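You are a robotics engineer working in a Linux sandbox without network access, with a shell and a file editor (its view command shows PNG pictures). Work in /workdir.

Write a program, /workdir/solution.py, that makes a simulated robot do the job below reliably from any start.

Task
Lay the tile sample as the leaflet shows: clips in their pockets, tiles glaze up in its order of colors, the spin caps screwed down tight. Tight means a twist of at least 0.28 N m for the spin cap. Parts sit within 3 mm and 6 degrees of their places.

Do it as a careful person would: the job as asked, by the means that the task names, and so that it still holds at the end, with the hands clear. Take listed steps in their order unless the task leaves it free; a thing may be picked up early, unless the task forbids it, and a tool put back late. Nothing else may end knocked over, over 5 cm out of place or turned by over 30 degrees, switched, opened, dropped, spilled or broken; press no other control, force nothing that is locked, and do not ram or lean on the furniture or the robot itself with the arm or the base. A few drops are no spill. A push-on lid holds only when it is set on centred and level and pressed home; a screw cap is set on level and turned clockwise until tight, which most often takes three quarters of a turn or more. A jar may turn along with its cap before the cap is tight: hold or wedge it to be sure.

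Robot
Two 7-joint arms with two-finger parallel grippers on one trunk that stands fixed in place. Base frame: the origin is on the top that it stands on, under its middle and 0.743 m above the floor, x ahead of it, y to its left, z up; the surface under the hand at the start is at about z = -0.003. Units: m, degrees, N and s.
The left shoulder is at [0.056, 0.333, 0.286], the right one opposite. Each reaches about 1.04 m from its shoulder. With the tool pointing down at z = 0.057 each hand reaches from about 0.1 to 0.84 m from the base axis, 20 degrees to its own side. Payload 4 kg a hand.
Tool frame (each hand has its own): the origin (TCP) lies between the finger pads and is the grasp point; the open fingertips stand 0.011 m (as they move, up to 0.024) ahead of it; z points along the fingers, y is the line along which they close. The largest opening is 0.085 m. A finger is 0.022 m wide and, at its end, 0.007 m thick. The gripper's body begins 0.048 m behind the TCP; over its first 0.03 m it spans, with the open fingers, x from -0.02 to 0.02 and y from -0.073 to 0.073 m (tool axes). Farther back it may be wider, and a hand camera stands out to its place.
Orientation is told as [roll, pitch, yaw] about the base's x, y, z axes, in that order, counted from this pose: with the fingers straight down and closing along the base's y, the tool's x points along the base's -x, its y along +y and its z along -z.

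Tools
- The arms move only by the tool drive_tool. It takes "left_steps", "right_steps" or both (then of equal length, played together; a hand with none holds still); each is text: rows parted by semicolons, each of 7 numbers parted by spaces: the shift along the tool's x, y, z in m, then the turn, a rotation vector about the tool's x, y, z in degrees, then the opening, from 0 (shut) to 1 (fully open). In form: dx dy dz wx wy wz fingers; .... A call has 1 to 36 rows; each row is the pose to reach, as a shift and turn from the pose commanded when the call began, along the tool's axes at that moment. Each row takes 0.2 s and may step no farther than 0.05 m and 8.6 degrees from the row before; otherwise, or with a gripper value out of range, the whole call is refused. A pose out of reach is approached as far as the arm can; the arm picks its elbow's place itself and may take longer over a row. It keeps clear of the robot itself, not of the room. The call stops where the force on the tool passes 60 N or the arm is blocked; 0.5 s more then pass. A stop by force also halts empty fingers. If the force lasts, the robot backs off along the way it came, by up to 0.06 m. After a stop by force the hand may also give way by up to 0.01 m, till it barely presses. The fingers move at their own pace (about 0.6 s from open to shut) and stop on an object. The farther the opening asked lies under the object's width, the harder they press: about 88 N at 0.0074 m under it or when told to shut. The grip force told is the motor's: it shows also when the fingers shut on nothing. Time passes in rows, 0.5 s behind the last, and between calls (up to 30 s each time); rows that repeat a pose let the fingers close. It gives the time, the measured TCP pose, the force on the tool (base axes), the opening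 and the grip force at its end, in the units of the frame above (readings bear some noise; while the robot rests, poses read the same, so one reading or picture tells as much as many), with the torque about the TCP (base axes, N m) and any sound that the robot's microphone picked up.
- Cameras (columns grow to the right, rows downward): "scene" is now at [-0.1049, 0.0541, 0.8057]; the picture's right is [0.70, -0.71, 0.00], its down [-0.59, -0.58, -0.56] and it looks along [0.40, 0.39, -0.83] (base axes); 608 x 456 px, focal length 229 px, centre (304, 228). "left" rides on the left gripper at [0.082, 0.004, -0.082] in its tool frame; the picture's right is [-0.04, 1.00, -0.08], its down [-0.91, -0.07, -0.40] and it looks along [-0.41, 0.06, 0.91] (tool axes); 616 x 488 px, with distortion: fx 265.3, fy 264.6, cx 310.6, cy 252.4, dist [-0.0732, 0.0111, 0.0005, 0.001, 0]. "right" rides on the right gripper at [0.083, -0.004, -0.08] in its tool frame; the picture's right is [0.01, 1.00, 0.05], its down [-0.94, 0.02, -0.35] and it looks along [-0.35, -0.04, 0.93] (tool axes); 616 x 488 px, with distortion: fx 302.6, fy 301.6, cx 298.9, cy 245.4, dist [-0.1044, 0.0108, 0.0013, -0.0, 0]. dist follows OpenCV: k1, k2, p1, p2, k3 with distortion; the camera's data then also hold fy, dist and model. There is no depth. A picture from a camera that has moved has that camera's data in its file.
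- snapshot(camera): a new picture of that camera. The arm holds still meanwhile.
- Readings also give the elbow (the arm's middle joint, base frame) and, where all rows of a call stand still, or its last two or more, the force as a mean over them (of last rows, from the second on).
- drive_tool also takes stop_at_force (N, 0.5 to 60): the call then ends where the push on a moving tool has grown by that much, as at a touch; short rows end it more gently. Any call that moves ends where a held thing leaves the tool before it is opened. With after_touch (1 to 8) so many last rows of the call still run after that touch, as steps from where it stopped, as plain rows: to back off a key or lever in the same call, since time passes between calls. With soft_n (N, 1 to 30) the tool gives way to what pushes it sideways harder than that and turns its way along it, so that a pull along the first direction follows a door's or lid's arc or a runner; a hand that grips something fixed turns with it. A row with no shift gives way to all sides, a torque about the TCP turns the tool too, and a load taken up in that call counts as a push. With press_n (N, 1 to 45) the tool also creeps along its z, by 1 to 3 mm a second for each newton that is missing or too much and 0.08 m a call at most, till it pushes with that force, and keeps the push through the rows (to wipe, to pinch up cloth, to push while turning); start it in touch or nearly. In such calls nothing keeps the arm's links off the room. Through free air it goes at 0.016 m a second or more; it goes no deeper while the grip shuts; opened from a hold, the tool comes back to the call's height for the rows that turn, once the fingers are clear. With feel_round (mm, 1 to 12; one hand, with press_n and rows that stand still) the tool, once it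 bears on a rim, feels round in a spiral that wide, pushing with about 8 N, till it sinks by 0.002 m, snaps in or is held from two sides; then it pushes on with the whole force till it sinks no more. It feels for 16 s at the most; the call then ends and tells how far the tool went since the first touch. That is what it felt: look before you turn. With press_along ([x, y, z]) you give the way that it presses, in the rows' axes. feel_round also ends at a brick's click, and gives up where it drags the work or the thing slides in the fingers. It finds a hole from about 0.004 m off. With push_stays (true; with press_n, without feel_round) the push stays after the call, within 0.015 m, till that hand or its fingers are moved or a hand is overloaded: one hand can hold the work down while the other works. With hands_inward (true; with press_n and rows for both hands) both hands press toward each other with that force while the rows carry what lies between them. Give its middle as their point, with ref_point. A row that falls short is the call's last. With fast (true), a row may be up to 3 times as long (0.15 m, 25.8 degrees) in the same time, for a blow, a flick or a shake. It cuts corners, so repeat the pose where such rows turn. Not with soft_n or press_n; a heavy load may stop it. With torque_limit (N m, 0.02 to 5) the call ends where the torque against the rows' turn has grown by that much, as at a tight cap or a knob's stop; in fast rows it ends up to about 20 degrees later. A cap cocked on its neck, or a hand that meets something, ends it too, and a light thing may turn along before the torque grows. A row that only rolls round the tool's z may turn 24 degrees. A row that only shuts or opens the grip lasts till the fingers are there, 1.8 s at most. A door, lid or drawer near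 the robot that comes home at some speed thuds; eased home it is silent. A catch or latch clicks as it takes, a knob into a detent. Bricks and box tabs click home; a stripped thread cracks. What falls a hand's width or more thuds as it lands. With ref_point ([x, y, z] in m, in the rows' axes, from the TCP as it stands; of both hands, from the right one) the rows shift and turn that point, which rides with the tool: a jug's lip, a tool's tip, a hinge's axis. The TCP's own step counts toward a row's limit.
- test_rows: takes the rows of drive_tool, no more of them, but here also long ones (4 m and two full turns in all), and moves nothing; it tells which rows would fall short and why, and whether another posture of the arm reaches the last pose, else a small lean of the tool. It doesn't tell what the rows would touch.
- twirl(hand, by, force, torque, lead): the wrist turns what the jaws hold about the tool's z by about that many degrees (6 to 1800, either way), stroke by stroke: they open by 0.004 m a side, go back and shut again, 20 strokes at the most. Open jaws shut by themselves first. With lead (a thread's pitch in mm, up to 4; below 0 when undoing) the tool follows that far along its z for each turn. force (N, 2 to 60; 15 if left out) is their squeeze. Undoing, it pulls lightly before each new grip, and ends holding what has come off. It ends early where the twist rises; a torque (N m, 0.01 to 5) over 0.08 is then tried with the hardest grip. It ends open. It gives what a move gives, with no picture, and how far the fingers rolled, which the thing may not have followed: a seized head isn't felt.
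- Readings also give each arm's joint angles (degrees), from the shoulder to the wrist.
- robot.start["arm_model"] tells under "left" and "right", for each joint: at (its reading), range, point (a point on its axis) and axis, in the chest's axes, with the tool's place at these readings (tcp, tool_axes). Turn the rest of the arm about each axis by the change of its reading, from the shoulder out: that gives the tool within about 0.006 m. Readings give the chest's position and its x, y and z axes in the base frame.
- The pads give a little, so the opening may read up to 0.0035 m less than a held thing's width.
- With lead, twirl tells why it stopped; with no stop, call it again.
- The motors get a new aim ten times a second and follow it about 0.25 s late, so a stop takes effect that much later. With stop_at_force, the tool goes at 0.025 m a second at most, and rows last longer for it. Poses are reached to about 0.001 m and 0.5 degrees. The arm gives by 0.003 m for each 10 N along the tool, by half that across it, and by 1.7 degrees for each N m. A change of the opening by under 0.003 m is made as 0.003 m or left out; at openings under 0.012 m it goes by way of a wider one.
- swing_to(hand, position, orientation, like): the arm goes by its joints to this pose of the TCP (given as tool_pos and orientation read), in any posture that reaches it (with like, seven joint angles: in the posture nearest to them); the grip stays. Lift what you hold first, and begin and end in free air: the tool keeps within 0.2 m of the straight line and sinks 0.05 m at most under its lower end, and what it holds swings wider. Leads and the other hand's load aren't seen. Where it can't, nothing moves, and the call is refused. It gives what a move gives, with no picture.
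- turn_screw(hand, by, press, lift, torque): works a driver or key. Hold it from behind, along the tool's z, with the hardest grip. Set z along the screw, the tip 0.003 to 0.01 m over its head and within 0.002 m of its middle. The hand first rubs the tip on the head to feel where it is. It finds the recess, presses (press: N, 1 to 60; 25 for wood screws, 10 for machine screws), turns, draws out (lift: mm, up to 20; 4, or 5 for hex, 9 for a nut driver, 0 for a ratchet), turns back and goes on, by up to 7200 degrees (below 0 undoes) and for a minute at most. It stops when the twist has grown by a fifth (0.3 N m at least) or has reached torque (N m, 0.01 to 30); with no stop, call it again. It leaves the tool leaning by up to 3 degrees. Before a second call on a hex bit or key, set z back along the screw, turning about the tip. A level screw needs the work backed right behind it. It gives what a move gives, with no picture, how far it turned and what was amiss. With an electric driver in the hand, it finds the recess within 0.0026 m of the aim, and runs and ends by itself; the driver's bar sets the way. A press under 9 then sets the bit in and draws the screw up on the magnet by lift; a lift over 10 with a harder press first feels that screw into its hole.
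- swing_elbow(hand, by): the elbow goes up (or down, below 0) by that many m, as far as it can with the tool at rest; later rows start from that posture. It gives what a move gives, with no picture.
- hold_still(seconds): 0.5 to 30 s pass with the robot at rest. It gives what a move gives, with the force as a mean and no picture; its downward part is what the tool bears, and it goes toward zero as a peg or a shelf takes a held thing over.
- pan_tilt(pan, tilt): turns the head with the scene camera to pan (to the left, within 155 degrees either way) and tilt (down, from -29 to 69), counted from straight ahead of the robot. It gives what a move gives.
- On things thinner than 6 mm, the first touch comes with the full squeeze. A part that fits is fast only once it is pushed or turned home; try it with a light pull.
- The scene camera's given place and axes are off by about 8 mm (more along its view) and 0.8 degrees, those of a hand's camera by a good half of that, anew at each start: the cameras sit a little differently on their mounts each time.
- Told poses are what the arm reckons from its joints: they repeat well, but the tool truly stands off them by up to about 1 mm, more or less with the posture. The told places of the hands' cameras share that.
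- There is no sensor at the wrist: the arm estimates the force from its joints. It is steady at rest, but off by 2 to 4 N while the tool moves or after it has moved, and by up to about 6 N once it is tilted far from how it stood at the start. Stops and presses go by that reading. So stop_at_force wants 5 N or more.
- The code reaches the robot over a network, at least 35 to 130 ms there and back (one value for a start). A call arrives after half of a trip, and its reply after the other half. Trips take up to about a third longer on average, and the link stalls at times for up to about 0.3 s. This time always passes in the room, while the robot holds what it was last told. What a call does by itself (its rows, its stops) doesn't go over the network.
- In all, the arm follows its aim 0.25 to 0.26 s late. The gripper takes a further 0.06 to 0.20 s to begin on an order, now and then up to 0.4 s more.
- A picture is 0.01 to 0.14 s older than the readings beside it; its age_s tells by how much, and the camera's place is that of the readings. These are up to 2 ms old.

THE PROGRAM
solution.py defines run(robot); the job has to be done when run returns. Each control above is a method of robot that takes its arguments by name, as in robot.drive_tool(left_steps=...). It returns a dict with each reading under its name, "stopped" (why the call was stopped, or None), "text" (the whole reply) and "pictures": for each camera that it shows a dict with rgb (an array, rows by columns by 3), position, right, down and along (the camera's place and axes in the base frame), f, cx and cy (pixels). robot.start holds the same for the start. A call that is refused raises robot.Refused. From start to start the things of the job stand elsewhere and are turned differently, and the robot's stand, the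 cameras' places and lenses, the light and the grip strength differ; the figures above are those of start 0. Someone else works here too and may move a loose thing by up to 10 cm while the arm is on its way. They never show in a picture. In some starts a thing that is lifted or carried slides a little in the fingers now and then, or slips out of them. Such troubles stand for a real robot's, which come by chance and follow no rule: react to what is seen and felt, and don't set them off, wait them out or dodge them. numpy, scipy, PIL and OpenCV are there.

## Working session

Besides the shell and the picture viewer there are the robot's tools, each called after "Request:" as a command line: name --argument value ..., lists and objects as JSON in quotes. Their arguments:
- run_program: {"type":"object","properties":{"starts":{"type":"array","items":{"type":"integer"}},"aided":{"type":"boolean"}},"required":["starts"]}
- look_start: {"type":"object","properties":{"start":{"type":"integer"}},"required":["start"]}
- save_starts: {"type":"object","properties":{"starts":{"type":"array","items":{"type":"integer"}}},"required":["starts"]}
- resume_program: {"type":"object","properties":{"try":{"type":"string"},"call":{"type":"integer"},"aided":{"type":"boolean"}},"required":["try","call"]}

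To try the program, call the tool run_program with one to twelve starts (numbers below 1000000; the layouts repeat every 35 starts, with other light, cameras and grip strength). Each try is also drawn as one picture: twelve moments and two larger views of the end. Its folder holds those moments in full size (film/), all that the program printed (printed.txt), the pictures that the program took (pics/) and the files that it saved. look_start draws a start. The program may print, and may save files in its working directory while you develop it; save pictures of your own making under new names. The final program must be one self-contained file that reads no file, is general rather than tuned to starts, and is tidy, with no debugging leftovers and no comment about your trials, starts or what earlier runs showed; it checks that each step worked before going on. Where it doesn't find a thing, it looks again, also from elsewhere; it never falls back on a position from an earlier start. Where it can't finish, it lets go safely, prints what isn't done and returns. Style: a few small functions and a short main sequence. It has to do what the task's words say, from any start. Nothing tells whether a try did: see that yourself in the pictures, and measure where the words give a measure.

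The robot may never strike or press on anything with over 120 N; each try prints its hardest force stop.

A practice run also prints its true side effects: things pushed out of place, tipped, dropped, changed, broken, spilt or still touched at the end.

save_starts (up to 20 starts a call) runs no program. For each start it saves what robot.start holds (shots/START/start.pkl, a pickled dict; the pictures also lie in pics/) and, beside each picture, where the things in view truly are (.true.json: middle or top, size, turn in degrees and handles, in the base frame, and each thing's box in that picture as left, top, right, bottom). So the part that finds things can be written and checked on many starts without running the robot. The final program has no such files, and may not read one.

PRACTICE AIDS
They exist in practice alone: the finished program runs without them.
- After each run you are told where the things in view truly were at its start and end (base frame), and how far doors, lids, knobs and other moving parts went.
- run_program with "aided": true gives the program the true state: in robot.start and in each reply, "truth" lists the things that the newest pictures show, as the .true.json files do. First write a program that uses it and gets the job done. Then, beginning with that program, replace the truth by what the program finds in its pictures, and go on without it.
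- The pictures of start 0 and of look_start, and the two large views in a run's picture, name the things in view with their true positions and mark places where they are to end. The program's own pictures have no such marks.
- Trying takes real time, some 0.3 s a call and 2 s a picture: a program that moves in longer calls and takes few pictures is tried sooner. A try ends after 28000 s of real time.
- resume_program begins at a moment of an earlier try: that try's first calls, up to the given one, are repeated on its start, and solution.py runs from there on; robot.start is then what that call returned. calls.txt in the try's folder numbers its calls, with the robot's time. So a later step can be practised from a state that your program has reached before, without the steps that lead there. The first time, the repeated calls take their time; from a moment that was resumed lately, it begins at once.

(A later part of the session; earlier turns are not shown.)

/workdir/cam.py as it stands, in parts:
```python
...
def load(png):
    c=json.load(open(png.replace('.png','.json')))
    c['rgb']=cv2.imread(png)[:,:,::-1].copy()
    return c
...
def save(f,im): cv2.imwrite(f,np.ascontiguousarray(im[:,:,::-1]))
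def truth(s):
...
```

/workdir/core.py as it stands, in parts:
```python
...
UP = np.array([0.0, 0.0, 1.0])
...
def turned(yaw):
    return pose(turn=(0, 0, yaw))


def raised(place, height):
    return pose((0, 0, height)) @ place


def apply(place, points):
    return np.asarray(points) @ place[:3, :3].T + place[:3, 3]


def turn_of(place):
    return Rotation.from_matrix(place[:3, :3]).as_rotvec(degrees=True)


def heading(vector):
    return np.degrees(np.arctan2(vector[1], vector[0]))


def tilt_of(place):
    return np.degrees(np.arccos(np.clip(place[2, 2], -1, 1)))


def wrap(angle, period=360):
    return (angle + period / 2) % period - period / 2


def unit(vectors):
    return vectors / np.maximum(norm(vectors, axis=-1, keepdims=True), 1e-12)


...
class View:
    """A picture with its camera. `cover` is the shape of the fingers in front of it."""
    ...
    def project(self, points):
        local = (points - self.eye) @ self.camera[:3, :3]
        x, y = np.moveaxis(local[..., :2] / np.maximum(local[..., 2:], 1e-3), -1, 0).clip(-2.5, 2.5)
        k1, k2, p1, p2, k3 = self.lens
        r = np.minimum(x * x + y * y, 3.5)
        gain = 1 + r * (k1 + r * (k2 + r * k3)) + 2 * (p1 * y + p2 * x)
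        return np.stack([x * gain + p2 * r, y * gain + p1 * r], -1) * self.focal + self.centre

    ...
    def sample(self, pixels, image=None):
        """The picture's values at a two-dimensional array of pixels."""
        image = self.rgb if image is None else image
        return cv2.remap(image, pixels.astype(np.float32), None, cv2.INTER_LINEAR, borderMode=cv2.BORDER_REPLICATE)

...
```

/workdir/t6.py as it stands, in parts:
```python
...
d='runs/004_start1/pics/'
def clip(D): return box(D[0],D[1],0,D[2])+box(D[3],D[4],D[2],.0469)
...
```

Request:
resume_program --try "013_start1" --call 245 --aided true

```text
start 1: the program ran to its end; ended at 853 s after 59 calls; force stops 0; side effects: none; picture: runs/015_start1/film.png
truly, at the start (base frame, m): green sample tile middle [0.384, 0.255, -0.003], turned 86.0 degrees; white sample tile middle [0.452, 0.252, -0.003], turned -93.0 degrees; orange sample tile middle [0.309, 0.288, -0.003], turned -103.0 degrees; blue sample tile middle [0.063, 0.171, -0.003], turned 5.0 degrees; leveling clip middle [0.171, 0.028, 0.015], turned -64.0 degrees; leveling clip middle [0.26, -0.115, 0.015], turned -64.0 degrees; leveling clip middle [0.286, -0.211, 0.015], turned 90.0 degrees; spin cap middle [0.374, -0.107, 0.005], turned 172.0 degrees; spin cap middle [0.446, -0.138, 0.005], turned 150.0 degrees; spin cap middle [0.146, -0.188, 0.005], turned -119.0 degrees; gooseneck spout middle [0.455, -0.361, 0.099], turned -180.0 degrees; tile leaflet middle [0.61, 0.041, 0.132], turned -90.0 degrees; soap pump middle [0.352, -0.394, 0.037], turned -160.0 degrees; blue valve cartridge middle [0.29, -0.416, 0.031], turned -90.0 degrees; red valve cartridge middle [0.23, -0.417, 0.031], turned -90.0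 degrees
truly, at the end (base frame, m): green sample tile middle [0.424, 0.039, 0.012], turned 91.0 degrees; white sample tile middle [0.369, 0.04, 0.012], turned -89.0 degrees; orange sample tile middle [0.313, 0.039, 0.012], turned -90.0 degrees; blue sample tile middle [0.063, 0.171, -0.003], turned 5.0 degrees; leveling clip middle [0.396, 0.08, 0.028], turned -93.0 degrees; leveling clip middle [0.342, -0.002, 0.028], turned -92.0 degrees; leveling clip middle [0.286, 0.079, 0.027], turned 90.0 degrees; spin cap middle [0.396, 0.08, 0.03], turned -151.0 degrees; spin cap middle [0.342, -0.002, 0.03], turned -104.0 degrees; spin cap middle [0.146, -0.188, 0.005], turned -119.0 degrees; tile leaflet middle [0.61, 0.041, 0.132], turned -90.0 degrees; bonnet nut middle [0.292, -0.526, 0.0], turned -61.0 degrees; red valve cartridge middle [0.23, -0.417, 0.031], turned -90.0 degrees; blue valve cartridge middle [0.29, -0.416, 0.031], turned -90.0 degrees; soap pump middle [0.352, -0.394, 0.037], turned -160.0 degrees; gooseneck spout middle [0.455, -0.361, 0.099], turned -180.0 degrees
-91.0, 90.0, -101.0, -104.0, -119.0] 0.0272
9 -85.3 -0.29 [-1.6, 0.7, 0.4] [-92.0, -91.0, 90.0, -104.0, -104.0, -119.0] 0.0272
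10 -87.7 -0.12 [-0.7, -0.2, 0.3] [-92.0, -91.0, 90.0, -106.0, -104.0, -119.0] 0.0272
11 -90.0 -0.04 [-2.7, 0.3, 0.6] [-92.0, -91.0, 90.0, -108.0, -104.0, -119.0] 0.0272
12 -92.7 0.03 [-1.2, -0.1, 0.7] [-92.0, -91.0, 90.0, -111.0, -104.0, -119.0] 0.0272
13 -95.3 -0.04 [-1.3, -0.3, -0.1] [-92.0, -91.0, 90.0, -113.0, -104.0, -119.0] 0.0272
14 -97.9 -0.14 [-2.4, 0.8, 0.5] [-92.0, -91.0, 90.0, -116.0, -104.0, -119.0] 0.0272
15 -100.3 -0.19 [-1.3, 0.9, 0.2] [-92.0, -91.0, 90.0, -118.0, -104.0, -119.0] 0.0272
16 -102.6 -0.04 [-2.2, 1.3, 1.0] [-92.0, -91.0, 90.0, -121.0, -104.0, -119.0] 0.0272
17 -105.2 -0.08 [-0.5, 1.1, 1.4] [-92.0, -92.0, 90.0, -123.0, -104.0, -119.0] 0.0272
18 -107.6 -0.06 [-2.5, -1.2, 0.1] [-93.0, -92.0, 90.0, -126.0, -105.0, -119.0] 0.0272
19 -110.0 -0.11 [-3.3, -1.4, 0.5] [-93.0, -92.0, 90.0, -128.0, -105.0, -119.0] 0.0272
20 -112.4 0.25 [-4.2, 0.7, 0.7] [-93.0, -92.0, 90.0, -130.0, -105.0, -119.0] 0.0272
21 -114.5 0.29 [-0.9, -0.6, 0.9] [-93.0, -92.0, 90.0, -133.0, -105.0, -119.0] 0.0272
22 -116.8 0.65 [-2.3, 1.0, 1.1] [-93.0, -92.0, 90.0, -135.0, -105.0, -119.0] 0.0272
23 -119.0 0.35 [-1.0, 0.1, 0.0] [-93.0, -92.0, 90.0, -137.0, -105.0, -119.0] 0.0272
24 -121.3 0.63 [-2.6, 0.7, 1.0] [-93.0, -92.0, 90.0, -139.0, -105.0, -119.0] 0.0272
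25 -123.8 0.75 [-1.2, -0.7, -0.3] [-93.0, -92.0, 90.0, -141.0, -105.0, -119.0] 0.0272
26 -125.9 0.55 [-1.0, -1.4, -0.3] [-93.0, -92.0, 90.0, -143.0, -105.0, -119.0] 0.0272
27 -128.3 0.77 [-0.7, -1.7, 0.0] [-93.0, -92.0, 90.0, -145.0, -105.0, -119.0] 0.0272
28 -130.8 0.66 [-0.5, -0.5, 0.5] [-93.0, -92.0, 90.0, -147.0, -105.0, -119.0] 0.0272
29 -133.1 0.97 [-0.6, -0.9, 0.0] [-93.0, -92.0, 90.0, -148.0, -105.0, -119.0] 0.0276
30 -135.3 1.15 [-0.8, -0.9, 0.5] [-93.0, -92.0, 90.0, -150.0, -105.0, -119.0] 0.0276
31 -138.0 1.32 [0.3, -1.1, 0.4] [-93.0, -92.0, 90.0, -151.0, -105.0, -119.0] 0.0276
32 -140.6 1.07 [0.5, -1.2, -0.5] [-93.0, -92.0, 90.0, -151.0, -105.0, -119.0] 0.0279
33 -143.2 1.11 [-0.6, -1.3, 0.7] [-93.0, -92.0, 90.0, -151.0, -105.0, -119.0] 0.0279
34 -145.6 0.88 [-0.7, -1.3, 0.6] [-93.0, -92.0, 90.0, -152.0, -105.0, -119.0] 0.0283
35 -148.2 1.03 [0.3, -3.6, -0.4] [-93.0, -92.0, 90.0, -152.0, -105.0, -119.0] 0.0283
open [  -1.1   -0.9   10.2    0.2    0.2 -150.2] cmd [-1.  -0.5 10.8] F [0.8, 0.0, -0.4] T [-0.08, 0.07, -0.25] 0.04 0.1
[-93.0, -92.0, 90.0, -151.0, -104.0, -119.0]
```

```bash
cd /workdir && cut -c1-330 runs/015_start1/printed.txt | head -24
```

```text
hover [-1.  -0.8 13.  -0.2  0.2 59.9] cmd [-1.  -0.5 12.5] F [0.4, 0.4, 0.3] T [-0.12, 0.02, 0.04] 0.0387 0.0
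   ! ['fingers rolled: 320.0', 'strokes: 4', 'stopped: the twist at the wrist rose to the torque asked for']
twirl 0.35 771.6 [ -1.1  -1.    9.   -0.8  -0.  -24.2] cmd [-1.1 -1.   9. ] F [0.3, 0.9, 0.2] T [-0.42, -0.07, 0.0] 0.0412 0.0
[-90.0, -92.0, 90.0, 71.0, -100.0, -119.0]
   ! ['fingers rolled: 2.0', 'strokes: 2', 'stopped: the twist at the wrist rose to the torque asked for']
twirl 0.35 783.1 [ -1.2  -1.2   8.9  -0.7   0.1 -28.5] cmd [-1.2 -1.2  8.9] F [0.7, 0.8, 0.2] T [-0.14, 0.1, -0.03] 0.042 0.1
[-90.0, -92.0, 90.0, 72.0, -106.0, -119.0]
   ! ['fingers rolled: 2.0', 'strokes: 2', 'stopped: the twist at the wrist rose to the torque asked for']
twirl 0.5 794.7 [ -0.8  -0.6   9.   -0.4   0.1 -32.7] cmd [-0.8 -0.6  9. ] F [1.2, -0.2, 0.8] T [-0.17, 0.22, 0.05] 0.042 0.1
[-89.0, -92.0, 90.0, 72.0, -108.0, -119.0]
   ! ['fingers rolled: 2.0', 'strokes: 2', 'stopped: the twist at the wrist rose to the torque asked for']
twirl 0.7 806.2 [ -1.4  -0.2   8.9  -0.2   0.5 -37.6] cmd [-1.4 -0.2  8.9] F [0.6, -0.5, -0.1] T [-0.25, 0.28, -0.2] 0.042 0.0
[-90.0, -91.0, 90.0, 72.0, -104.0, -119.0]
hover [-1.1 -1.2 12.4 -0.   0.2 59.9] cmd [-1.  -0.5 12.5] F [-0.1, 0.4, 1.2] T [-0.16, -0.09, -0.09] 0.0387 0.0
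grip [-1.3 -1.  12.6 -0.2 -0.1 89.8] cmd [-1.  -0.5 12.5] F [-0.6, 0.7, 0.1] T [-0.26, -0.13, -0.33] 0.0272 57.7
turn [ -1.1  -0.8  11.    0.1   0.  -60.2] cmd [-1.  -0.5 10.8] F [-0.1, 1.0, 0.6] T [-0.35, 0.25, -0.04] 0.0272 57.7
0 -62.5 -0.1 [-0.5, 0.9, 0.9] [-92.0, -91.0, 90.0, -81.0, -104.0, -119.0] 0.0272
1 -65.1 -0.13 [-0.4, 0.4, 0.6] [-92.0, -91.0, 90.0, -83.0, -104.0, -119.0] 0.0272
2 -67.4 0.02 [-0.1, 0.9, 0.8] [-92.0, -91.0, 90.0, -86.0, -104.0, -119.0] 0.0272
3 -69.9 0.05 [-0.3, -0.1, 0.9] [-92.0, -91.0, 90.0, -88.0, -104.0, -119.0] 0.0272
4 -72.7 -0.03 [0.1, 0.0, 0.7] [-92.0, -91.0, 90.0, -91.0, -104.0, -119.0] 0.0272
5 -75.4 -0.02 [-0.9, 0.1, -0.5] [-92.0, -91.0, 90.0, -94.0, -104.0, -119.0] 0.0272
6 -77.7 -0.2 [-1.5, -0.1, 0.2] [-91.0, -91.0, 90.0, -96.0, -104.0, -119.0] 0.0272
7 -80.0 -0.01 [-2.7, 0.4, 0.5] [-91.0, -91.0, 90.0, -98.0, -104.0, -119.0] 0.0272
```

```bash
cd /workdir && grep -c -i "crack\|sound\|heard" runs/015_start1/printed.txt; python - <<'EOF'
import pickle,numpy as np
np.set_printoptions(suppress=True,precision=3,linewidth=200)
s=pickle.load(open('shots/0/start.pkl','rb'))
print(list(s)); print(s['arm_model']['left'])
for k in range(0,40,3):
    s=pickle.load(open(f'shots/{k}/start.pkl','rb'))
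    p=s['pictures']['left']
    print(k,s['left_tool_pos'],s['left_orientation'],s['right_tool_pos'],s['head pan, tilt'],np.array(s['pictures']['scene']['position']),np.array(s['arm_model']['left']['point'][0]),round(p['f']),p['rgb'].shape,np.array(p['position'])-s['left_tool_pos'])
from cam import truth
for k in(1,36):
    print([(t['name'][:7],t['centre'][:2],t['yaw']) for t in truth(k) if any(w in t['name'] for w in('sample','clip','spin','spout','tile leaf'))])
EOF
```

```text
0
['stopped', 'text', 'clock', 'left_tool_pos', 'left_orientation', 'left_force', 'left_ft_torque', 'left_width', 'left_finger_force', 'left_joint angles', 'left_elbow', 'right_tool_pos', 'right_orientation', 'right_force', 'right_ft_torque', 'right_width', 'right_finger_force', 'right_joint angles', 'right_elbow', 'chest position', 'chest axes', 'head pan, tilt', 'pictures', 'arm_model']
{'at': [-50.1, 5.9, 24.36, 98.18, -2.54, 76.46, -105.08], 'range': [[-175.0, 175.0], [-126.0, 126.0], [-175.0, 175.0], [2.0, 145.0], [-175.0, 175.0], [-117.0, 117.0], [-175.0, 175.0]], 'point': [[0.06, 0.33, -0.1283], [0.0559, 0.3334, 0.0], [0.0648, 0.3541, 0.2093], [0.0848, 0.369, 0.4183], [0.1437, 0.5629, 0.3692], [0.1706, 0.6623, 0.3444], [0.1709, 0.6622, 0.177]], 'axis': [[0.0, 0.0, -1.0], [-0.7672, 0.6415, 0.0], [0.0659, 0.0788, 0.9947], [-0.962, 0.2696, 0.0424], [0.2528, 0.9388, -0.2342], [-0.9657, 0.2598, -0.0007], [0.0007, -0.0002, -1.0]], 'slides': [False, False, False, False, False, False, False], 'tcp': [0.171, 0.6622, 0.0349], 'tool_axes': [[-1.0, -0.0003, -0.0007], [-0.0003, 1.0, -0.0002], [0.0007, -0.0002, -1.0]]}
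0 [0.1713, 0.6621, 0.3207] [0.0, 0.0, 0.0] [0.3736, 0.0396, 0.3326] [44.5, 55.8] [-0.105  0.054  0.806] [ 0.06   0.33  -0.128] 265 (488, 616, 3) [-0.082  0.003  0.082]
3 [0.1687, 0.6627, 0.3361] [0.0, 0.0, 0.0] [0.3733, 0.048, 0.333] [40.4, 52.1] [-0.098  0.053  0.811] [ 0.06   0.33  -0.128] 289 (488, 616, 3) [-0.078 -0.005  0.08 ]
6 [0.5357, 0.0897, 0.2916] [0.0, 0.0, 0.0] [0.4669, -0.2785, 0.3375] [10.5, 68.8] [-0.101  0.011  0.79 ] [ 0.06   0.33  -0.128] 232 (488, 616, 3) [-0.081  0.005  0.081]
9 [0.2092, 0.7814, 0.2824] [0.0, 0.0, 0.0] [0.3742, 0.0386, 0.3194] [46.2, 62.8] [-0.113  0.049  0.797] [ 0.06   0.33  -0.128] 282 (488, 616, 3) [-0.083 -0.006  0.078]
12 [0.5848, 0.387, 0.2437] [0.0, 0.0, 0.0] [0.4488, -0.1008, 0.2801] [-8.7, 68.8] [-0.101 -0.009  0.79 ] [ 0.06   0.33  -0.128] 259 (488, 616, 3) [-0.075  0.002  0.078]
15 [0.436, 0.5226, 0.3316] [0.0, 0.0, 0.0] [0.3747, 0.0326, 0.3424] [19.6, 60.9] [-0.093  0.024  0.799] [ 0.06   0.33  -0.128] 246 (488, 616, 3) [-0.084 -0.006  0.079]
18 [0.4235, 0.1794, 0.2906] [0.0, -0.1, -0.1] [0.4446, -0.1173, 0.2983] [-3.0, 65.4] [-0.096 -0.003  0.794] [ 0.06   0.33  -0.128] 266 (488, 616, 3) [-0.083 -0.003  0.082]
21 [0.4457, 0.6332, 0.2378] [0.0, 0.0, 0.0] [0.3747, 0.0266, 0.2508] [20.7, 50.4] [-0.082  0.029  0.813] [ 0.06   0.33  -0.128] 249 (488, 616, 3) [-0.077 -0.006  0.081]
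24 [0.4713, 0.271, 0.2417] [-0.1, -0.1, -0.1] [0.5191, -0.1596, 0.2403] [-10.1, 68.8] [-0.101 -0.01   0.79 ] [ 0.06   0.33  -0.128] 270 (488, 616, 3) [-0.083 -0.006  0.083]
27 [0.4097, 0.2086, 0.2969] [0.0, 0.0, 0.0] [0.4304, -0.1625, 0.3211] [-1.4, 64.3] [-0.094 -0.002  0.795] [ 0.06   0.33  -0.128] 278 (488, 616, 3) [-0.081 -0.005  0.081]
30 [0.209, 0.7813, 0.248] [0.0, 0.0, 0.0] [0.3767, 0.0069, 0.2893] [47.6, 56.2] [-0.108  0.057  0.805] [ 0.06   0.33  -0.128] 308 (488, 616, 3) [-0.084  0.002  0.078]
33 [0.3842, 0.4957, 0.3107] [0.0, 0.0, 0.0] [0.372, 0.0558, 0.3309] [52.6, 52.9] [-0.111  0.064  0.81 ] [ 0.06   0.33  -0.128] 230 (488, 616, 3) [-0.081 -0.006  0.082]
36 [0.3793, 0.26, 0.33] [0.0, 0.0, 0.0] [0.3651, -0.092, 0.3399] [10.9, 66.3] [-0.098  0.012  0.793] [ 0.06   0.33  -0.128] 260 (488, 616, 3) [-0.074  0.003  0.078]
39 [0.5246, 0.3402, 0.2598] [0.0, 0.0, 0.0] [0.3721, -0.0555, 0.3043] [9.3, 64.4] [-0.095  0.011  0.795] [ 0.06   0.33  -0.128] 269 (488, 616, 3) [-0.083  0.001  0.082]
[('green s', [0.384, 0.255], 86.0), ('white s', [0.452, 0.252], -93.0), ('orange ', [0.309, 0.288], -103.0), ('blue sa', [0.063, 0.171], 5.0), ('levelin', [0.171, 0.028], -64.0), ('levelin', [0.26, -0.115], -64.0), ('levelin', [0.286, -0.211], 90.0), ('spin ca', [0.374, -0.107], 172.0), ('spin ca', [0.446, -0.138], 150.0), ('spin ca', [0.146, -0.188], -119.0), ('goosene', [0.455, -0.361], -180.0), ('tile le', [0.61, 0.041], -90.0)]
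[('green s', [0.384, 0.255], 86.0), ('white s', [0.452, 0.252], -93.0), ('orange ', [0.308, 0.288], -103.0), ('blue sa', [0.063, 0.171], 5.0), ('levelin', [0.171, 0.028], -64.0), ('levelin', [0.26, -0.115], -64.0), ('levelin', [0.286, -0.21], 90.0), ('spin ca', [0.374, -0.107], 172.0), ('spin ca', [0.446, -0.137], 150.0), ('spin ca', [0.146, -0.188], -119.0), ('goosene', [0.455, -0.361], -180.0), ('tile le', [0.61, 0.041], -90.0)]
```

```bash
cd /workdir && cat > col.py <<'EOF'
import pickle
np.set_printoptions(suppress=True,precision=4,linewidth=200)
DOWN=pose(turn=(180,0,0)); SHOULDER=np.array([.06,.33,.286])
def stance_of(tool):
    wrist=apply(tool,(0,0,-.3095))-SHOULDER
    azimuth=heading(wrist); local=turned(-azimuth)@tool@DOWN
    lean=unit(np.cross(UP,local[:3,2]))*tilt_of(local)
    return np.array([azimuth,norm(wrist[:2]),tool[2,3],heading((pose(turn=-lean)@local)[:3,0]),*lean[:2]])
def tool_at(st):
    az,r,z,facing,lx,ly=st
    t=pose(SHOULDER)@turned(az)@pose((r,0,0),(lx,ly,0))@turned(facing)@DOWN@pose((0,0,.3095)); t[2,3]=z
    return t
def lookpose(p,facing,tilt=0):
    t=pose(p)@turned(heading(p-SHOULDER)+facing)@pose(turn=(0,-tilt,0))@DOWN
    for i in range(40):
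        w=apply(t,(0,0,-.3095))-SHOULDER
        if norm(w)>.265 and norm(w[:2])>.24: break
        t=pose(unit((p-SHOULDER)*(1,1,0))*.01)@t
    return t
def rows(B,path,w): return ';'.join(' '.join('%.5f'%v for v in[*(B@T)[:3,3],*turn_of(B@T),min(1,w/.085)]) for T in path)
def grid(frame,hx,hy,step):
    x,y=np.meshgrid(*(np.arange(-round(h/step),round(h/step)+1)*step for h in(hx,hy)),indexing='ij')
    return apply(frame,np.dstack([x,y,0*x]))
def find_board(view):
    res=.004; G=grid(pose((.35,.2,.012)),.4,.75,res); im=view.sample(view.project(G))
    f=np.log(im[...,0]+10)*1.5-np.log(im[...,2]+10)
    f=np.minimum(cv2.morphologyEx(f,cv2.MORPH_TOPHAT,np.ones((11,11))),.4); best=[]
    for yaw,s in itertools.product(range(-20,21,2),np.arange(.88,1.13,.03)):
        x,y,_=np.moveaxis(grid(turned(-yaw),.17,.17,res)/s,-1,0)
        bx=lambda cx,cy,a,b:np.clip(np.minimum(a-abs(x-cx),b-abs(y-cy))/res+.5,0,1)
        t=bx(0,0,.1222,.0918)-bx(0,0,.1064,.076)+sum(bx(cx,cy,.0164,.0144) for cx,cy in((.0537,.04),(0,-.04),(-.0537,.04)))
        r=np.nan_to_num(cv2.matchTemplate(f,np.float32(t),cv2.TM_CCOEFF_NORMED,mask=np.float32(bx(0,0,.132,.102)>.5)),posinf=0,neginf=0); r[r>1]=0
        i,j=np.unravel_index(r.argmax(),r.shape); n=len(t)//2
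        best.append((r[i,j],pose(G[i+n,j+n],(0,0,yaw)),s))
    return max(best,key=lambda b:b[0])
class Hand:
    def __init__(s,robot):
        s.r=robot; s.last=robot.start; s.aim=s.pose; s.w=.085; s.log=[]; s.truth={}
    def g(s,k): return s.last['left_'+k]
    @property
    def pose(s):
        T=pose(s.g('tool_pos')); T[:3,:3]=Rotation.from_euler('xyz',s.g('orientation'),degrees=True).as_matrix(); return T@turned(180)@DOWN
    def call(s,n,**k):
        s.last=getattr(s.r,n)(**k)
        x=[l for l in s.last['text'].split('\n') if not l.startswith(('right_','left_','chest','head','clock','left joints'))]
        if x: print('   !',str(x)[:200])
        return s.last
    def drive(s,path,**k):
        for i in range(0,len(path),36):
            r=s.call('drive_tool',left_steps=rows(inv(s.aim),path[i:i+36],s.w),**k)
            bad=r['stopped'] or 'out of reach' in r['text']
            s.aim=s.pose if bad else path[i:i+36][-1]
            if bad: return
    def route(s,T):
        a,b=stance_of(s.aim),stance_of(T)
        for n in itertools.count(2):
            p=[tool_at(x) for x in np.linspace(a,b,n)]; D=[inv(u)@v for u,v in zip(p,p[1:])]
            if all(norm(d[:3,3])<.04 and norm(turn_of(d))<8 for d in D): return p[1:]
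    def look(s,tag='',cam='left'):
        s.call('hold_still',seconds=.5)
        r=s.r.snapshot(camera=cam); s.log.append(dict(r['pictures'][cam],tag=tag,T=s.pose,w=s.g('width'),q=s.g('joint angles'),elbow=s.g('elbow')))
        for t in r.get('truth',[]): s.truth[(t['name'],tuple(t['centre']))]=t
        return View(r['pictures'][cam])
    def visit(s,T,tag):
        p=s.route(T); t=s.r.test_rows(left_steps=rows(inv(s.aim),p[::-2][::-1],s.w))['text']
        if 'short' in t: print('skip',tag,T[:3,3],t[:200]); return
        s.drive(p); s.look(tag)
def run(robot):
    h=Hand(robot)
    up=lambda side:';'.join(f'0 0 {-(.4-robot.start[side+"_tool_pos"][2])*k/6:.4f} 0 0 0 1' for k in range(1,7))
    h.call('drive_tool',left_steps=up('left'),right_steps=up('right'))
    h.call('swing_to',hand='right',position=[.2,-.62,.4],orientation=[0,0,30],like=[-65,5,0,90,0,85,-85])
    q,B,s=find_board(h.look('scene','scene')); print(q,B[:3,3],turn_of(B)[2],s)
    T=lookpose(B[:3,3]*(1,1,0)+(0.05,0,.4),-90); az=stance_of(T)[0]
    h.call('swing_to',hand='left',position=list(T[:3,3]),orientation=[0,0,wrap(az+90)],like=[-az,5,0,90,0,85,90]); h.aim=h.pose
    h.look('scene','scene')
    spots=[(.1,0),(.1,.26),(-.15,.26),(-.12,0),(-.1,-.24),(.1,-.24)]
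    for f,S in((-80,spots),(80,spots[::-1])):
        for x,y in S: h.visit(lookpose(apply(B,(x,y,.33)),f),'survey')
    for f,t,z in((80,0,.2),(80,0,.1),(80,25,.12),(80,-20,.14),(0,0,.13),(-80,-20,.14),(-80,25,.12),(-80,0,.1)):
        h.visit(lookpose(apply(B,(0,0,z)),f,t),'calib')
    T=lookpose(apply(B,(.02,0,.05)),-80); h.w=0; h.drive(h.route(T)); h.drive([h.aim])
    h.drive([raised(T,-.0015*k) for k in range(1,36)],stop_at_force=6); h.look('touch'); print(h.pose[:3,3],h.g('force'))
    h.drive([raised(h.aim,.03)])
    pickle.dump(dict(views=h.log,truth=list(h.truth.values()),board=(q,B,s)),open('data.pkl','wb'))
EOF
cat core.py col.py > solution.py
```

```text
(no output)
```

Request:
run_program --starts '[0,1,8]' --aided true

```text
start 0: the program ran to its end; ended at 106 s after 93 calls; force stops 0; side effects: none; picture: runs/016_start0/film.png
truly, at the start (base frame, m): green sample tile middle [0.208, 0.692, 0.002], turned -88.0 degrees; white sample tile middle [-0.005, 0.583, 0.002], turned -177.0 degrees; orange sample tile middle [0.372, 0.689, 0.002], turned -95.0 degrees; blue sample tile middle [0.295, 0.692, 0.002], turned -98.0 degrees; leveling clip middle [0.386, 0.299, 0.022], turned -160.0 degrees; leveling clip middle [-0.007, 0.4, 0.022], turned 52.0 degrees; leveling clip middle [0.199, 0.234, 0.022], turned 102.0 degrees; spin cap middle [0.191, 0.097, 0.011], turned -142.0 degrees; spin cap middle [0.263, 0.219, 0.011], turned -19.0 degrees; spin cap middle [0.329, 0.234, 0.011], turned 97.0 degrees; gooseneck spout middle [0.412, 0.052, 0.104], turned -175.0 degrees; soap pump middle [0.313, 0.011, 0.042], turned -155.0 degrees; blue valve cartridge middle [0.252, -0.016, 0.036], turned -85.0 degrees; red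 valve cartridge middle [0.193, -0.021, 0.036], turned -85.0 degrees; bonnet nut middle [0.228, -0.095, 0.005], turned -92.0 degrees; faucet leaflet middle [0.598, -0.262, 0.137], turned -85.0 degrees
truly, at the end (base frame, m): green sample tile middle [0.208, 0.692, 0.002], turned -88.0 degrees; white sample tile middle [-0.005, 0.583, 0.002], turned -177.0 degrees; orange sample tile middle [0.372, 0.689, 0.002], turned -95.0 degrees; blue sample tile middle [0.295, 0.692, 0.002], turned -98.0 degrees; leveling clip middle [0.386, 0.299, 0.022], turned -160.0 degrees; leveling clip middle [-0.007, 0.4, 0.022], turned 52.0 degrees; leveling clip middle [0.199, 0.234, 0.022], turned 102.0 degrees; spin cap middle [0.191, 0.097, 0.011], turned -142.0 degrees; spin cap middle [0.263, 0.219, 0.011], turned -19.0 degrees; spin cap middle [0.329, 0.234, 0.011], turned 97.0 degrees; tile leaflet middle [0.536, 0.465, 0.137], turned -85.0 degrees; spout ring middle [0.254, -0.558, 0.007], turned -85.0 degrees; trim bell middle [0.343, -0.55, 0.014], turned -85.0 degrees; gooseneck spout middle [0.412, 0.052, 0.104], turned -175.0 degrees; soap pump middle [0.313, 0.011, 0.042], turned -155.0 degrees
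   ! ["right joints allow a turn about the tool's z of: [340.0, -50.0]"]
0.6308104 [0.274 0.44  0.012] 4.0 1.0900000000000003
   ! ["stopped in row 20 (left hand): the force on the tool changed by as much as was asked; the commanded pose now lies on the row's line, as far along as the tool got"]
[0.294  0.4419 0.0363] [-0.3, 0.4, 0.0]

start 1: the program ran to its end; ended at 90 s after 87 calls; force stops 0; side effects: none; picture: runs/016_start1/film.png
truly, at the start (base frame, m): green sample tile middle [0.384, 0.255, -0.003], turned 86.0 degrees; white sample tile middle [0.452, 0.252, -0.003], turned -93.0 degrees; orange sample tile middle [0.309, 0.288, -0.003], turned -103.0 degrees; blue sample tile middle [0.063, 0.171, -0.003], turned 5.0 degrees; leveling clip middle [0.171, 0.028, 0.015], turned -64.0 degrees; leveling clip middle [0.26, -0.115, 0.015], turned -64.0 degrees; leveling clip middle [0.286, -0.211, 0.015], turned 90.0 degrees; spin cap middle [0.374, -0.107, 0.005], turned 172.0 degrees; spin cap middle [0.446, -0.138, 0.005], turned 150.0 degrees; spin cap middle [0.146, -0.188, 0.005], turned -119.0 degrees; gooseneck spout middle [0.455, -0.361, 0.099], turned -180.0 degrees; tile leaflet middle [0.61, 0.041, 0.132], turned -90.0 degrees; soap pump middle [0.352, -0.394, 0.037], turned -160.0 degrees; blue valve cartridge middle [0.29, -0.416, 0.031], turned -90.0 degrees; red valve cartridge middle [0.23, -0.417, 0.031], turned -90.0 degrees
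truly, at the end (base frame, m): green sample tile middle [0.384, 0.255, -0.003], turned 86.0 degrees; white sample tile middle [0.452, 0.252, -0.003], turned -93.0 degrees; orange sample tile middle [0.309, 0.288, -0.003], turned -103.0 degrees; blue sample tile middle [0.063, 0.171, -0.003], turned 5.0 degrees; leveling clip middle [0.171, 0.028, 0.015], turned -64.0 degrees; leveling clip middle [0.26, -0.115, 0.015], turned -64.0 degrees; leveling clip middle [0.286, -0.211, 0.015], turned 90.0 degrees; spin cap middle [0.374, -0.107, 0.005], turned 172.0 degrees; spin cap middle [0.446, -0.138, 0.005], turned 150.0 degrees; spin cap middle [0.146, -0.188, 0.005], turned -119.0 degrees; tile leaflet middle [0.61, 0.041, 0.132], turned -90.0 degrees; gooseneck spout middle [0.455, -0.361, 0.099], turned -180.0 degrees; bonnet nut middle [0.292, -0.526, 0.0], turned -61.0 degrees; red valve cartridge middle [0.23, -0.417, 0.031], turned -90.0 degrees; blue valve cartridge middle [0.29, -0.416, 0.031], turned -90.0 degrees; soap pump middle [0.352, -0.394, 0.037], turned -160.0 degrees
   ! ["right joints allow a turn about the tool's z of: [330.0, -70.0]"]
0.913965 [0.342 0.028 0.012] 0.0 1.0
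skip survey [ 0.442 -0.212  0.342] left hand would fall short: row 3 (row 3: joint 4, 6 at its end (1 is at the shoulder); short by 0.058 m and 5.0 degrees; no clear posture reaches the last pose from here; it does with the tool turned
skip survey [ 0.442 -0.212  0.342] left hand would fall short: row 10, 11, 12 (row 10: joint 4, 6 at its end (1 is at the shoulder); short by 0.014 m and 12.0 degrees; no clear posture reaches the last pose from here; it does with the 
   ! ["stopped in row 24 (left hand): the force on the tool changed by as much as was asked; the commanded pose now lies on the row's line, as far along as the tool got"]
[0.3637 0.0269 0.0307] [-1.2, 0.9, 0.6]

start 8: the program ran to its end; ended at 102 s after 93 calls; force stops 0; side effects: none; picture: runs/016_start8/film.png
truly, at the start (base frame, m): green sample tile middle [0.215, 0.189, -0.005], turned -83.0 degrees; white sample tile middle [0.402, 0.217, -0.005], turned -91.0 degrees; orange sample tile middle [0.312, 0.23, -0.005], turned 98.0 degrees; blue sample tile middle [0.04, 0.166, -0.005], turned -75.0 degrees; leveling clip middle [0.352, -0.145, 0.013], turned 144.0 degrees; leveling clip middle [0.376, -0.207, 0.013], turned 48.0 degrees; leveling clip middle [0.142, -0.315, 0.013], turned 6.0 degrees; spin cap middle [0.188, -0.117, 0.003], turned 12.0 degrees; spin cap middle [0.141, -0.235, 0.003], turned -70.0 degrees; spin cap middle [0.255, -0.171, 0.003], turned -102.0 degrees; tile leaflet middle [0.554, 0.023, 0.12], turned -90.0 degrees; gooseneck spout middle [0.396, -0.382, 0.098], turned -179.0 degrees; soap pump middle [0.294, -0.416, 0.035], turned -159.0 degrees; blue valve cartridge middle [0.232, -0.438, 0.029], turned -89.0 degrees
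truly, at the end (base frame, m): green sample tile middle [0.215, 0.189, -0.005], turned -83.0 degrees; white sample tile middle [0.402, 0.217, -0.005], turned -91.0 degrees; orange sample tile middle [0.312, 0.23, -0.005], turned 98.0 degrees; blue sample tile middle [0.04, 0.166, -0.005], turned -75.0 degrees; leveling clip middle [0.352, -0.145, 0.013], turned 144.0 degrees; leveling clip middle [0.376, -0.207, 0.013], turned 48.0 degrees; leveling clip middle [0.142, -0.315, 0.013], turned 6.0 degrees; spin cap middle [0.188, -0.117, 0.003], turned 12.0 degrees; spin cap middle [0.141, -0.235, 0.003], turned -70.0 degrees; spin cap middle [0.255, -0.171, 0.003], turned -102.0 degrees; tile leaflet middle [0.554, 0.023, 0.12], turned -90.0 degrees; gooseneck spout middle [0.396, -0.382, 0.098], turned -179.0 degrees; bonnet nut middle [0.152, -0.552, -0.002], turned -124.0 degrees; soap pump middle [0.294, -0.416, 0.035], turned -159.0 degrees; red valve cartridge middle [0.172, -0.439, 0.029], turned -89.0 degrees; blue valve cartridge middle [0.232, -0.438, 0.029], turned -89.0 degrees
   ! ["right joints allow a turn about the tool's z of: [350.0, -50.0]"]
0.8990554 [0.262 0.016 0.012] 2.0 0.9700000000000001
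   ! ["stopped in row 25 (left hand): the force on the tool changed by as much as was asked; the commanded pose now lies on the row's line, as far along as the tool got"]
[0.2807 0.0151 0.0286] [1.5, 0.2, -1.0]
```

```bash
cd /workdir && python - <<'EOF'
from cam import *
D=pickle.load(open('runs/016_start0/data.pkl','rb'))
save('v/a.png',cv2.resize(grid([v['rgb'] for v in D['views']],5),None,fx=.55,fy=.55,interpolation=cv2.INTER_AREA))
for v in D['views']: print(v['tag'],v['T'][:3,3].round(2),v['q'],v['elbow'])
EOF
```

```text
scene [0.17 0.66 0.4 ] [-49.4, 4.5, 24.9, 85.0, -1.9, 90.9, -105.7] [0.079, 0.3609, 0.7051]
scene [0.32 0.44 0.4 ] [-22.1, -3.8, 0.9, 93.1, -0.1, 90.7, 90.5] [0.032, 0.3242, 0.7061]
survey [0.37 0.45 0.34] [-20.6, 3.3, -0.4, 96.7, 0.3, 79.8, 79.9] [0.081, 0.3441, 0.7062]
survey [0.36 0.71 0.34] [-42.9, 23.0, 14.6, 71.2, -5.7, 86.5, 84.7] [0.1778, 0.4471, 0.6731]
survey [0.11 0.69 0.34] [-59.4, 6.9, 26.9, 93.0, -3.1, 80.8, 84.0] [0.082, 0.379, 0.7031]
survey [0.23 0.51 0.34] [-38.5, -8.8, 7.5, 107.9, 1.1, 80.6, 78.4] [0.0072, 0.2951, 0.702]
survey [0.23 0.15 0.34] [0.6, -9.5, -36.7, 106.7, -5.6, 81.2, 89.9] [-0.0129, 0.3372, 0.7]
survey [0.39 0.21 0.34] [-5.7, 7.8, -29.8, 93.0, 4.0, 80.5, 75.4] [0.1131, 0.341, 0.7029]
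survey [0.39 0.21 0.34] [7.5, 6.6, -14.3, 93.5, 1.7, 80.3, -81.6] [0.1071, 0.3291, 0.704]
survey [0.23 0.15 0.34] [17.3, -8.2, -24.0, 106.8, -3.1, 81.0, -74.4] [0.0018, 0.354, 0.7018]
survey [0.23 0.51 0.34] [-23.2, -9.6, 19.9, 108.1, 3.3, 81.1, -84.8] [-0.0049, 0.308, 0.7008]
survey [0.11 0.69 0.34] [-45.3, 7.4, 43.5, 93.7, -5.0, 80.7, -73.2] [0.0958, 0.3771, 0.7019]
survey [0.35 0.71 0.34] [-33.0, 24.2, 31.3, 71.8, -12.2, 87.2, -69.6] [0.204, 0.4311, 0.6681]
survey [0.37 0.45 0.34] [-4.8, 3.1, 17.0, 97.0, -0.6, 80.1, -78.8] [0.0841, 0.3379, 0.706]
calib [0.27 0.44 0.21] [-8.0, -2.3, 18.7, 128.2, 1.2, 54.2, -81.3] [0.0448, 0.3341, 0.706]
calib [0.27 0.44 0.11] [-11.4, 12.4, 18.7, 139.2, -7.4, 29.5, -71.1] [0.1491, 0.3542, 0.6961]
calib [0.27 0.44 0.13] [37.5, 17.9, 42.6, 138.6, 21.6, 36.0, -121.4] [0.1701, 0.2542, 0.685]
calib [0.27 0.44 0.15] [-40.6, 12.9, 10.4, 131.1, -24.6, 50.6, -38.0] [0.128, 0.3959, 0.696]
calib [0.27 0.44 0.14] [-29.3, 7.2, -2.1, 136.0, 0.9, 36.7, -0.9] [0.103, 0.36, 0.703]
calib [0.27 0.44 0.15] [-17.7, 13.8, -14.4, 130.3, 26.1, 51.2, 36.8] [0.153, 0.3648, 0.6949]
calib [0.27 0.44 0.13] [-98.1, 23.4, -50.7, 136.5, -11.7, 33.9, 111.8] [0.0299, 0.4901, 0.6739]
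calib [0.27 0.44 0.11] [-48.3, 13.8, -24.2, 138.4, 11.6, 29.3, 67.0] [0.121, 0.4069, 0.695]
touch [0.29 0.44 0.04] [-33.6, 29.4, -10.2, 140.4, 25.2, 11.8, 54.3] [0.2281, 0.4479, 0.653]
```

View /workdir/v/a.png

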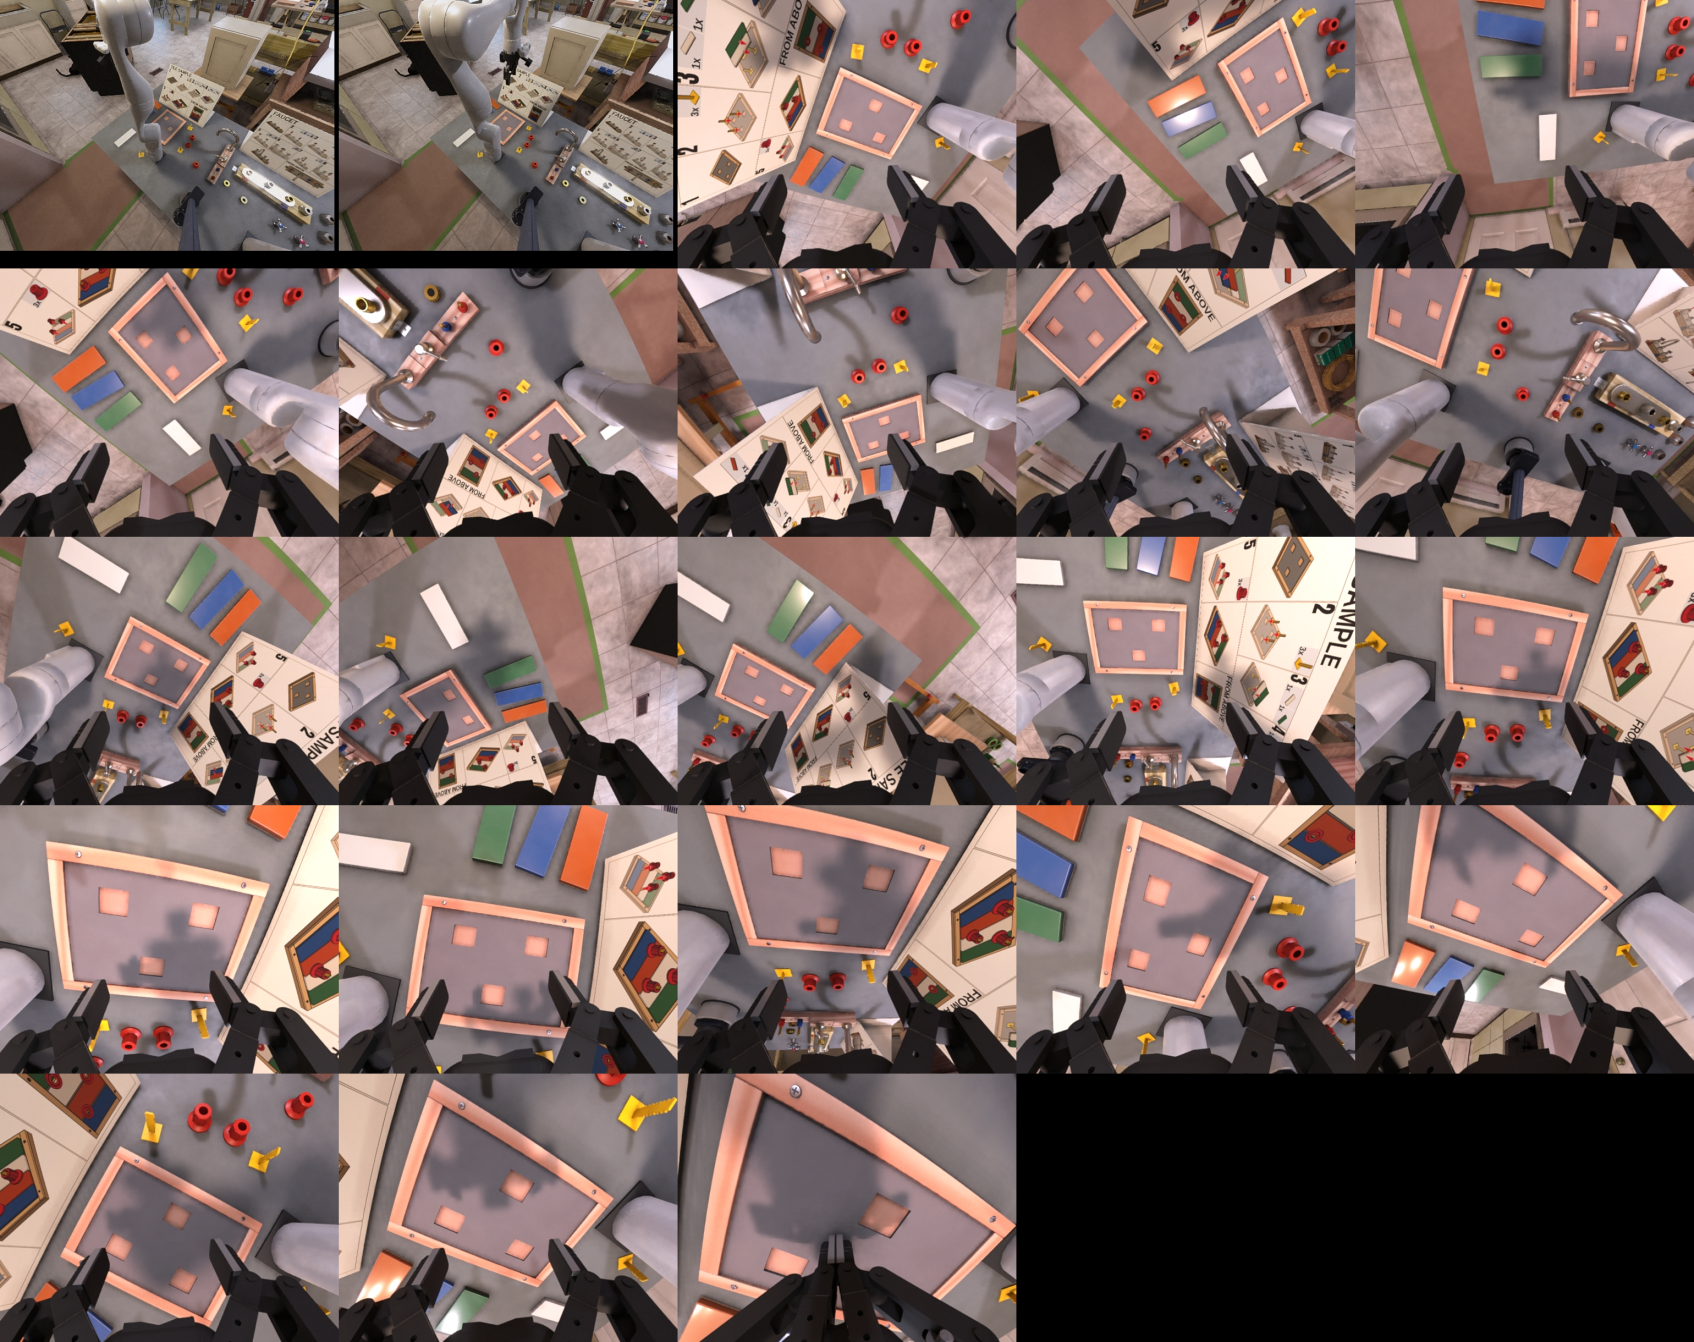

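```bash
cd /workdir && python - <<'EOF'
s=open('col.py').read()
s=s.replace("""        if norm(w)>.265 and norm(w[:2])>.24: break
        t=pose(unit((p-SHOULDER)*(1,1,0))*.01)@t""","""        if .66>norm(w)>.265 and norm(w[:2])>.24: break
        t=pose(unit((p-SHOULDER)*(1,1,0))*(.01 if norm(w)<.6 else -.01))@t""").replace("(.02,0,.05)","(0,.02,.05)")
s=s.replace("if x: print(","if x and 'allow' not in x[0] and 'as was asked' not in x[0]: print(")
open('col.py','w').write(s)
EOF
cat core.py col.py > solution.py
```

```text
(no output)
```

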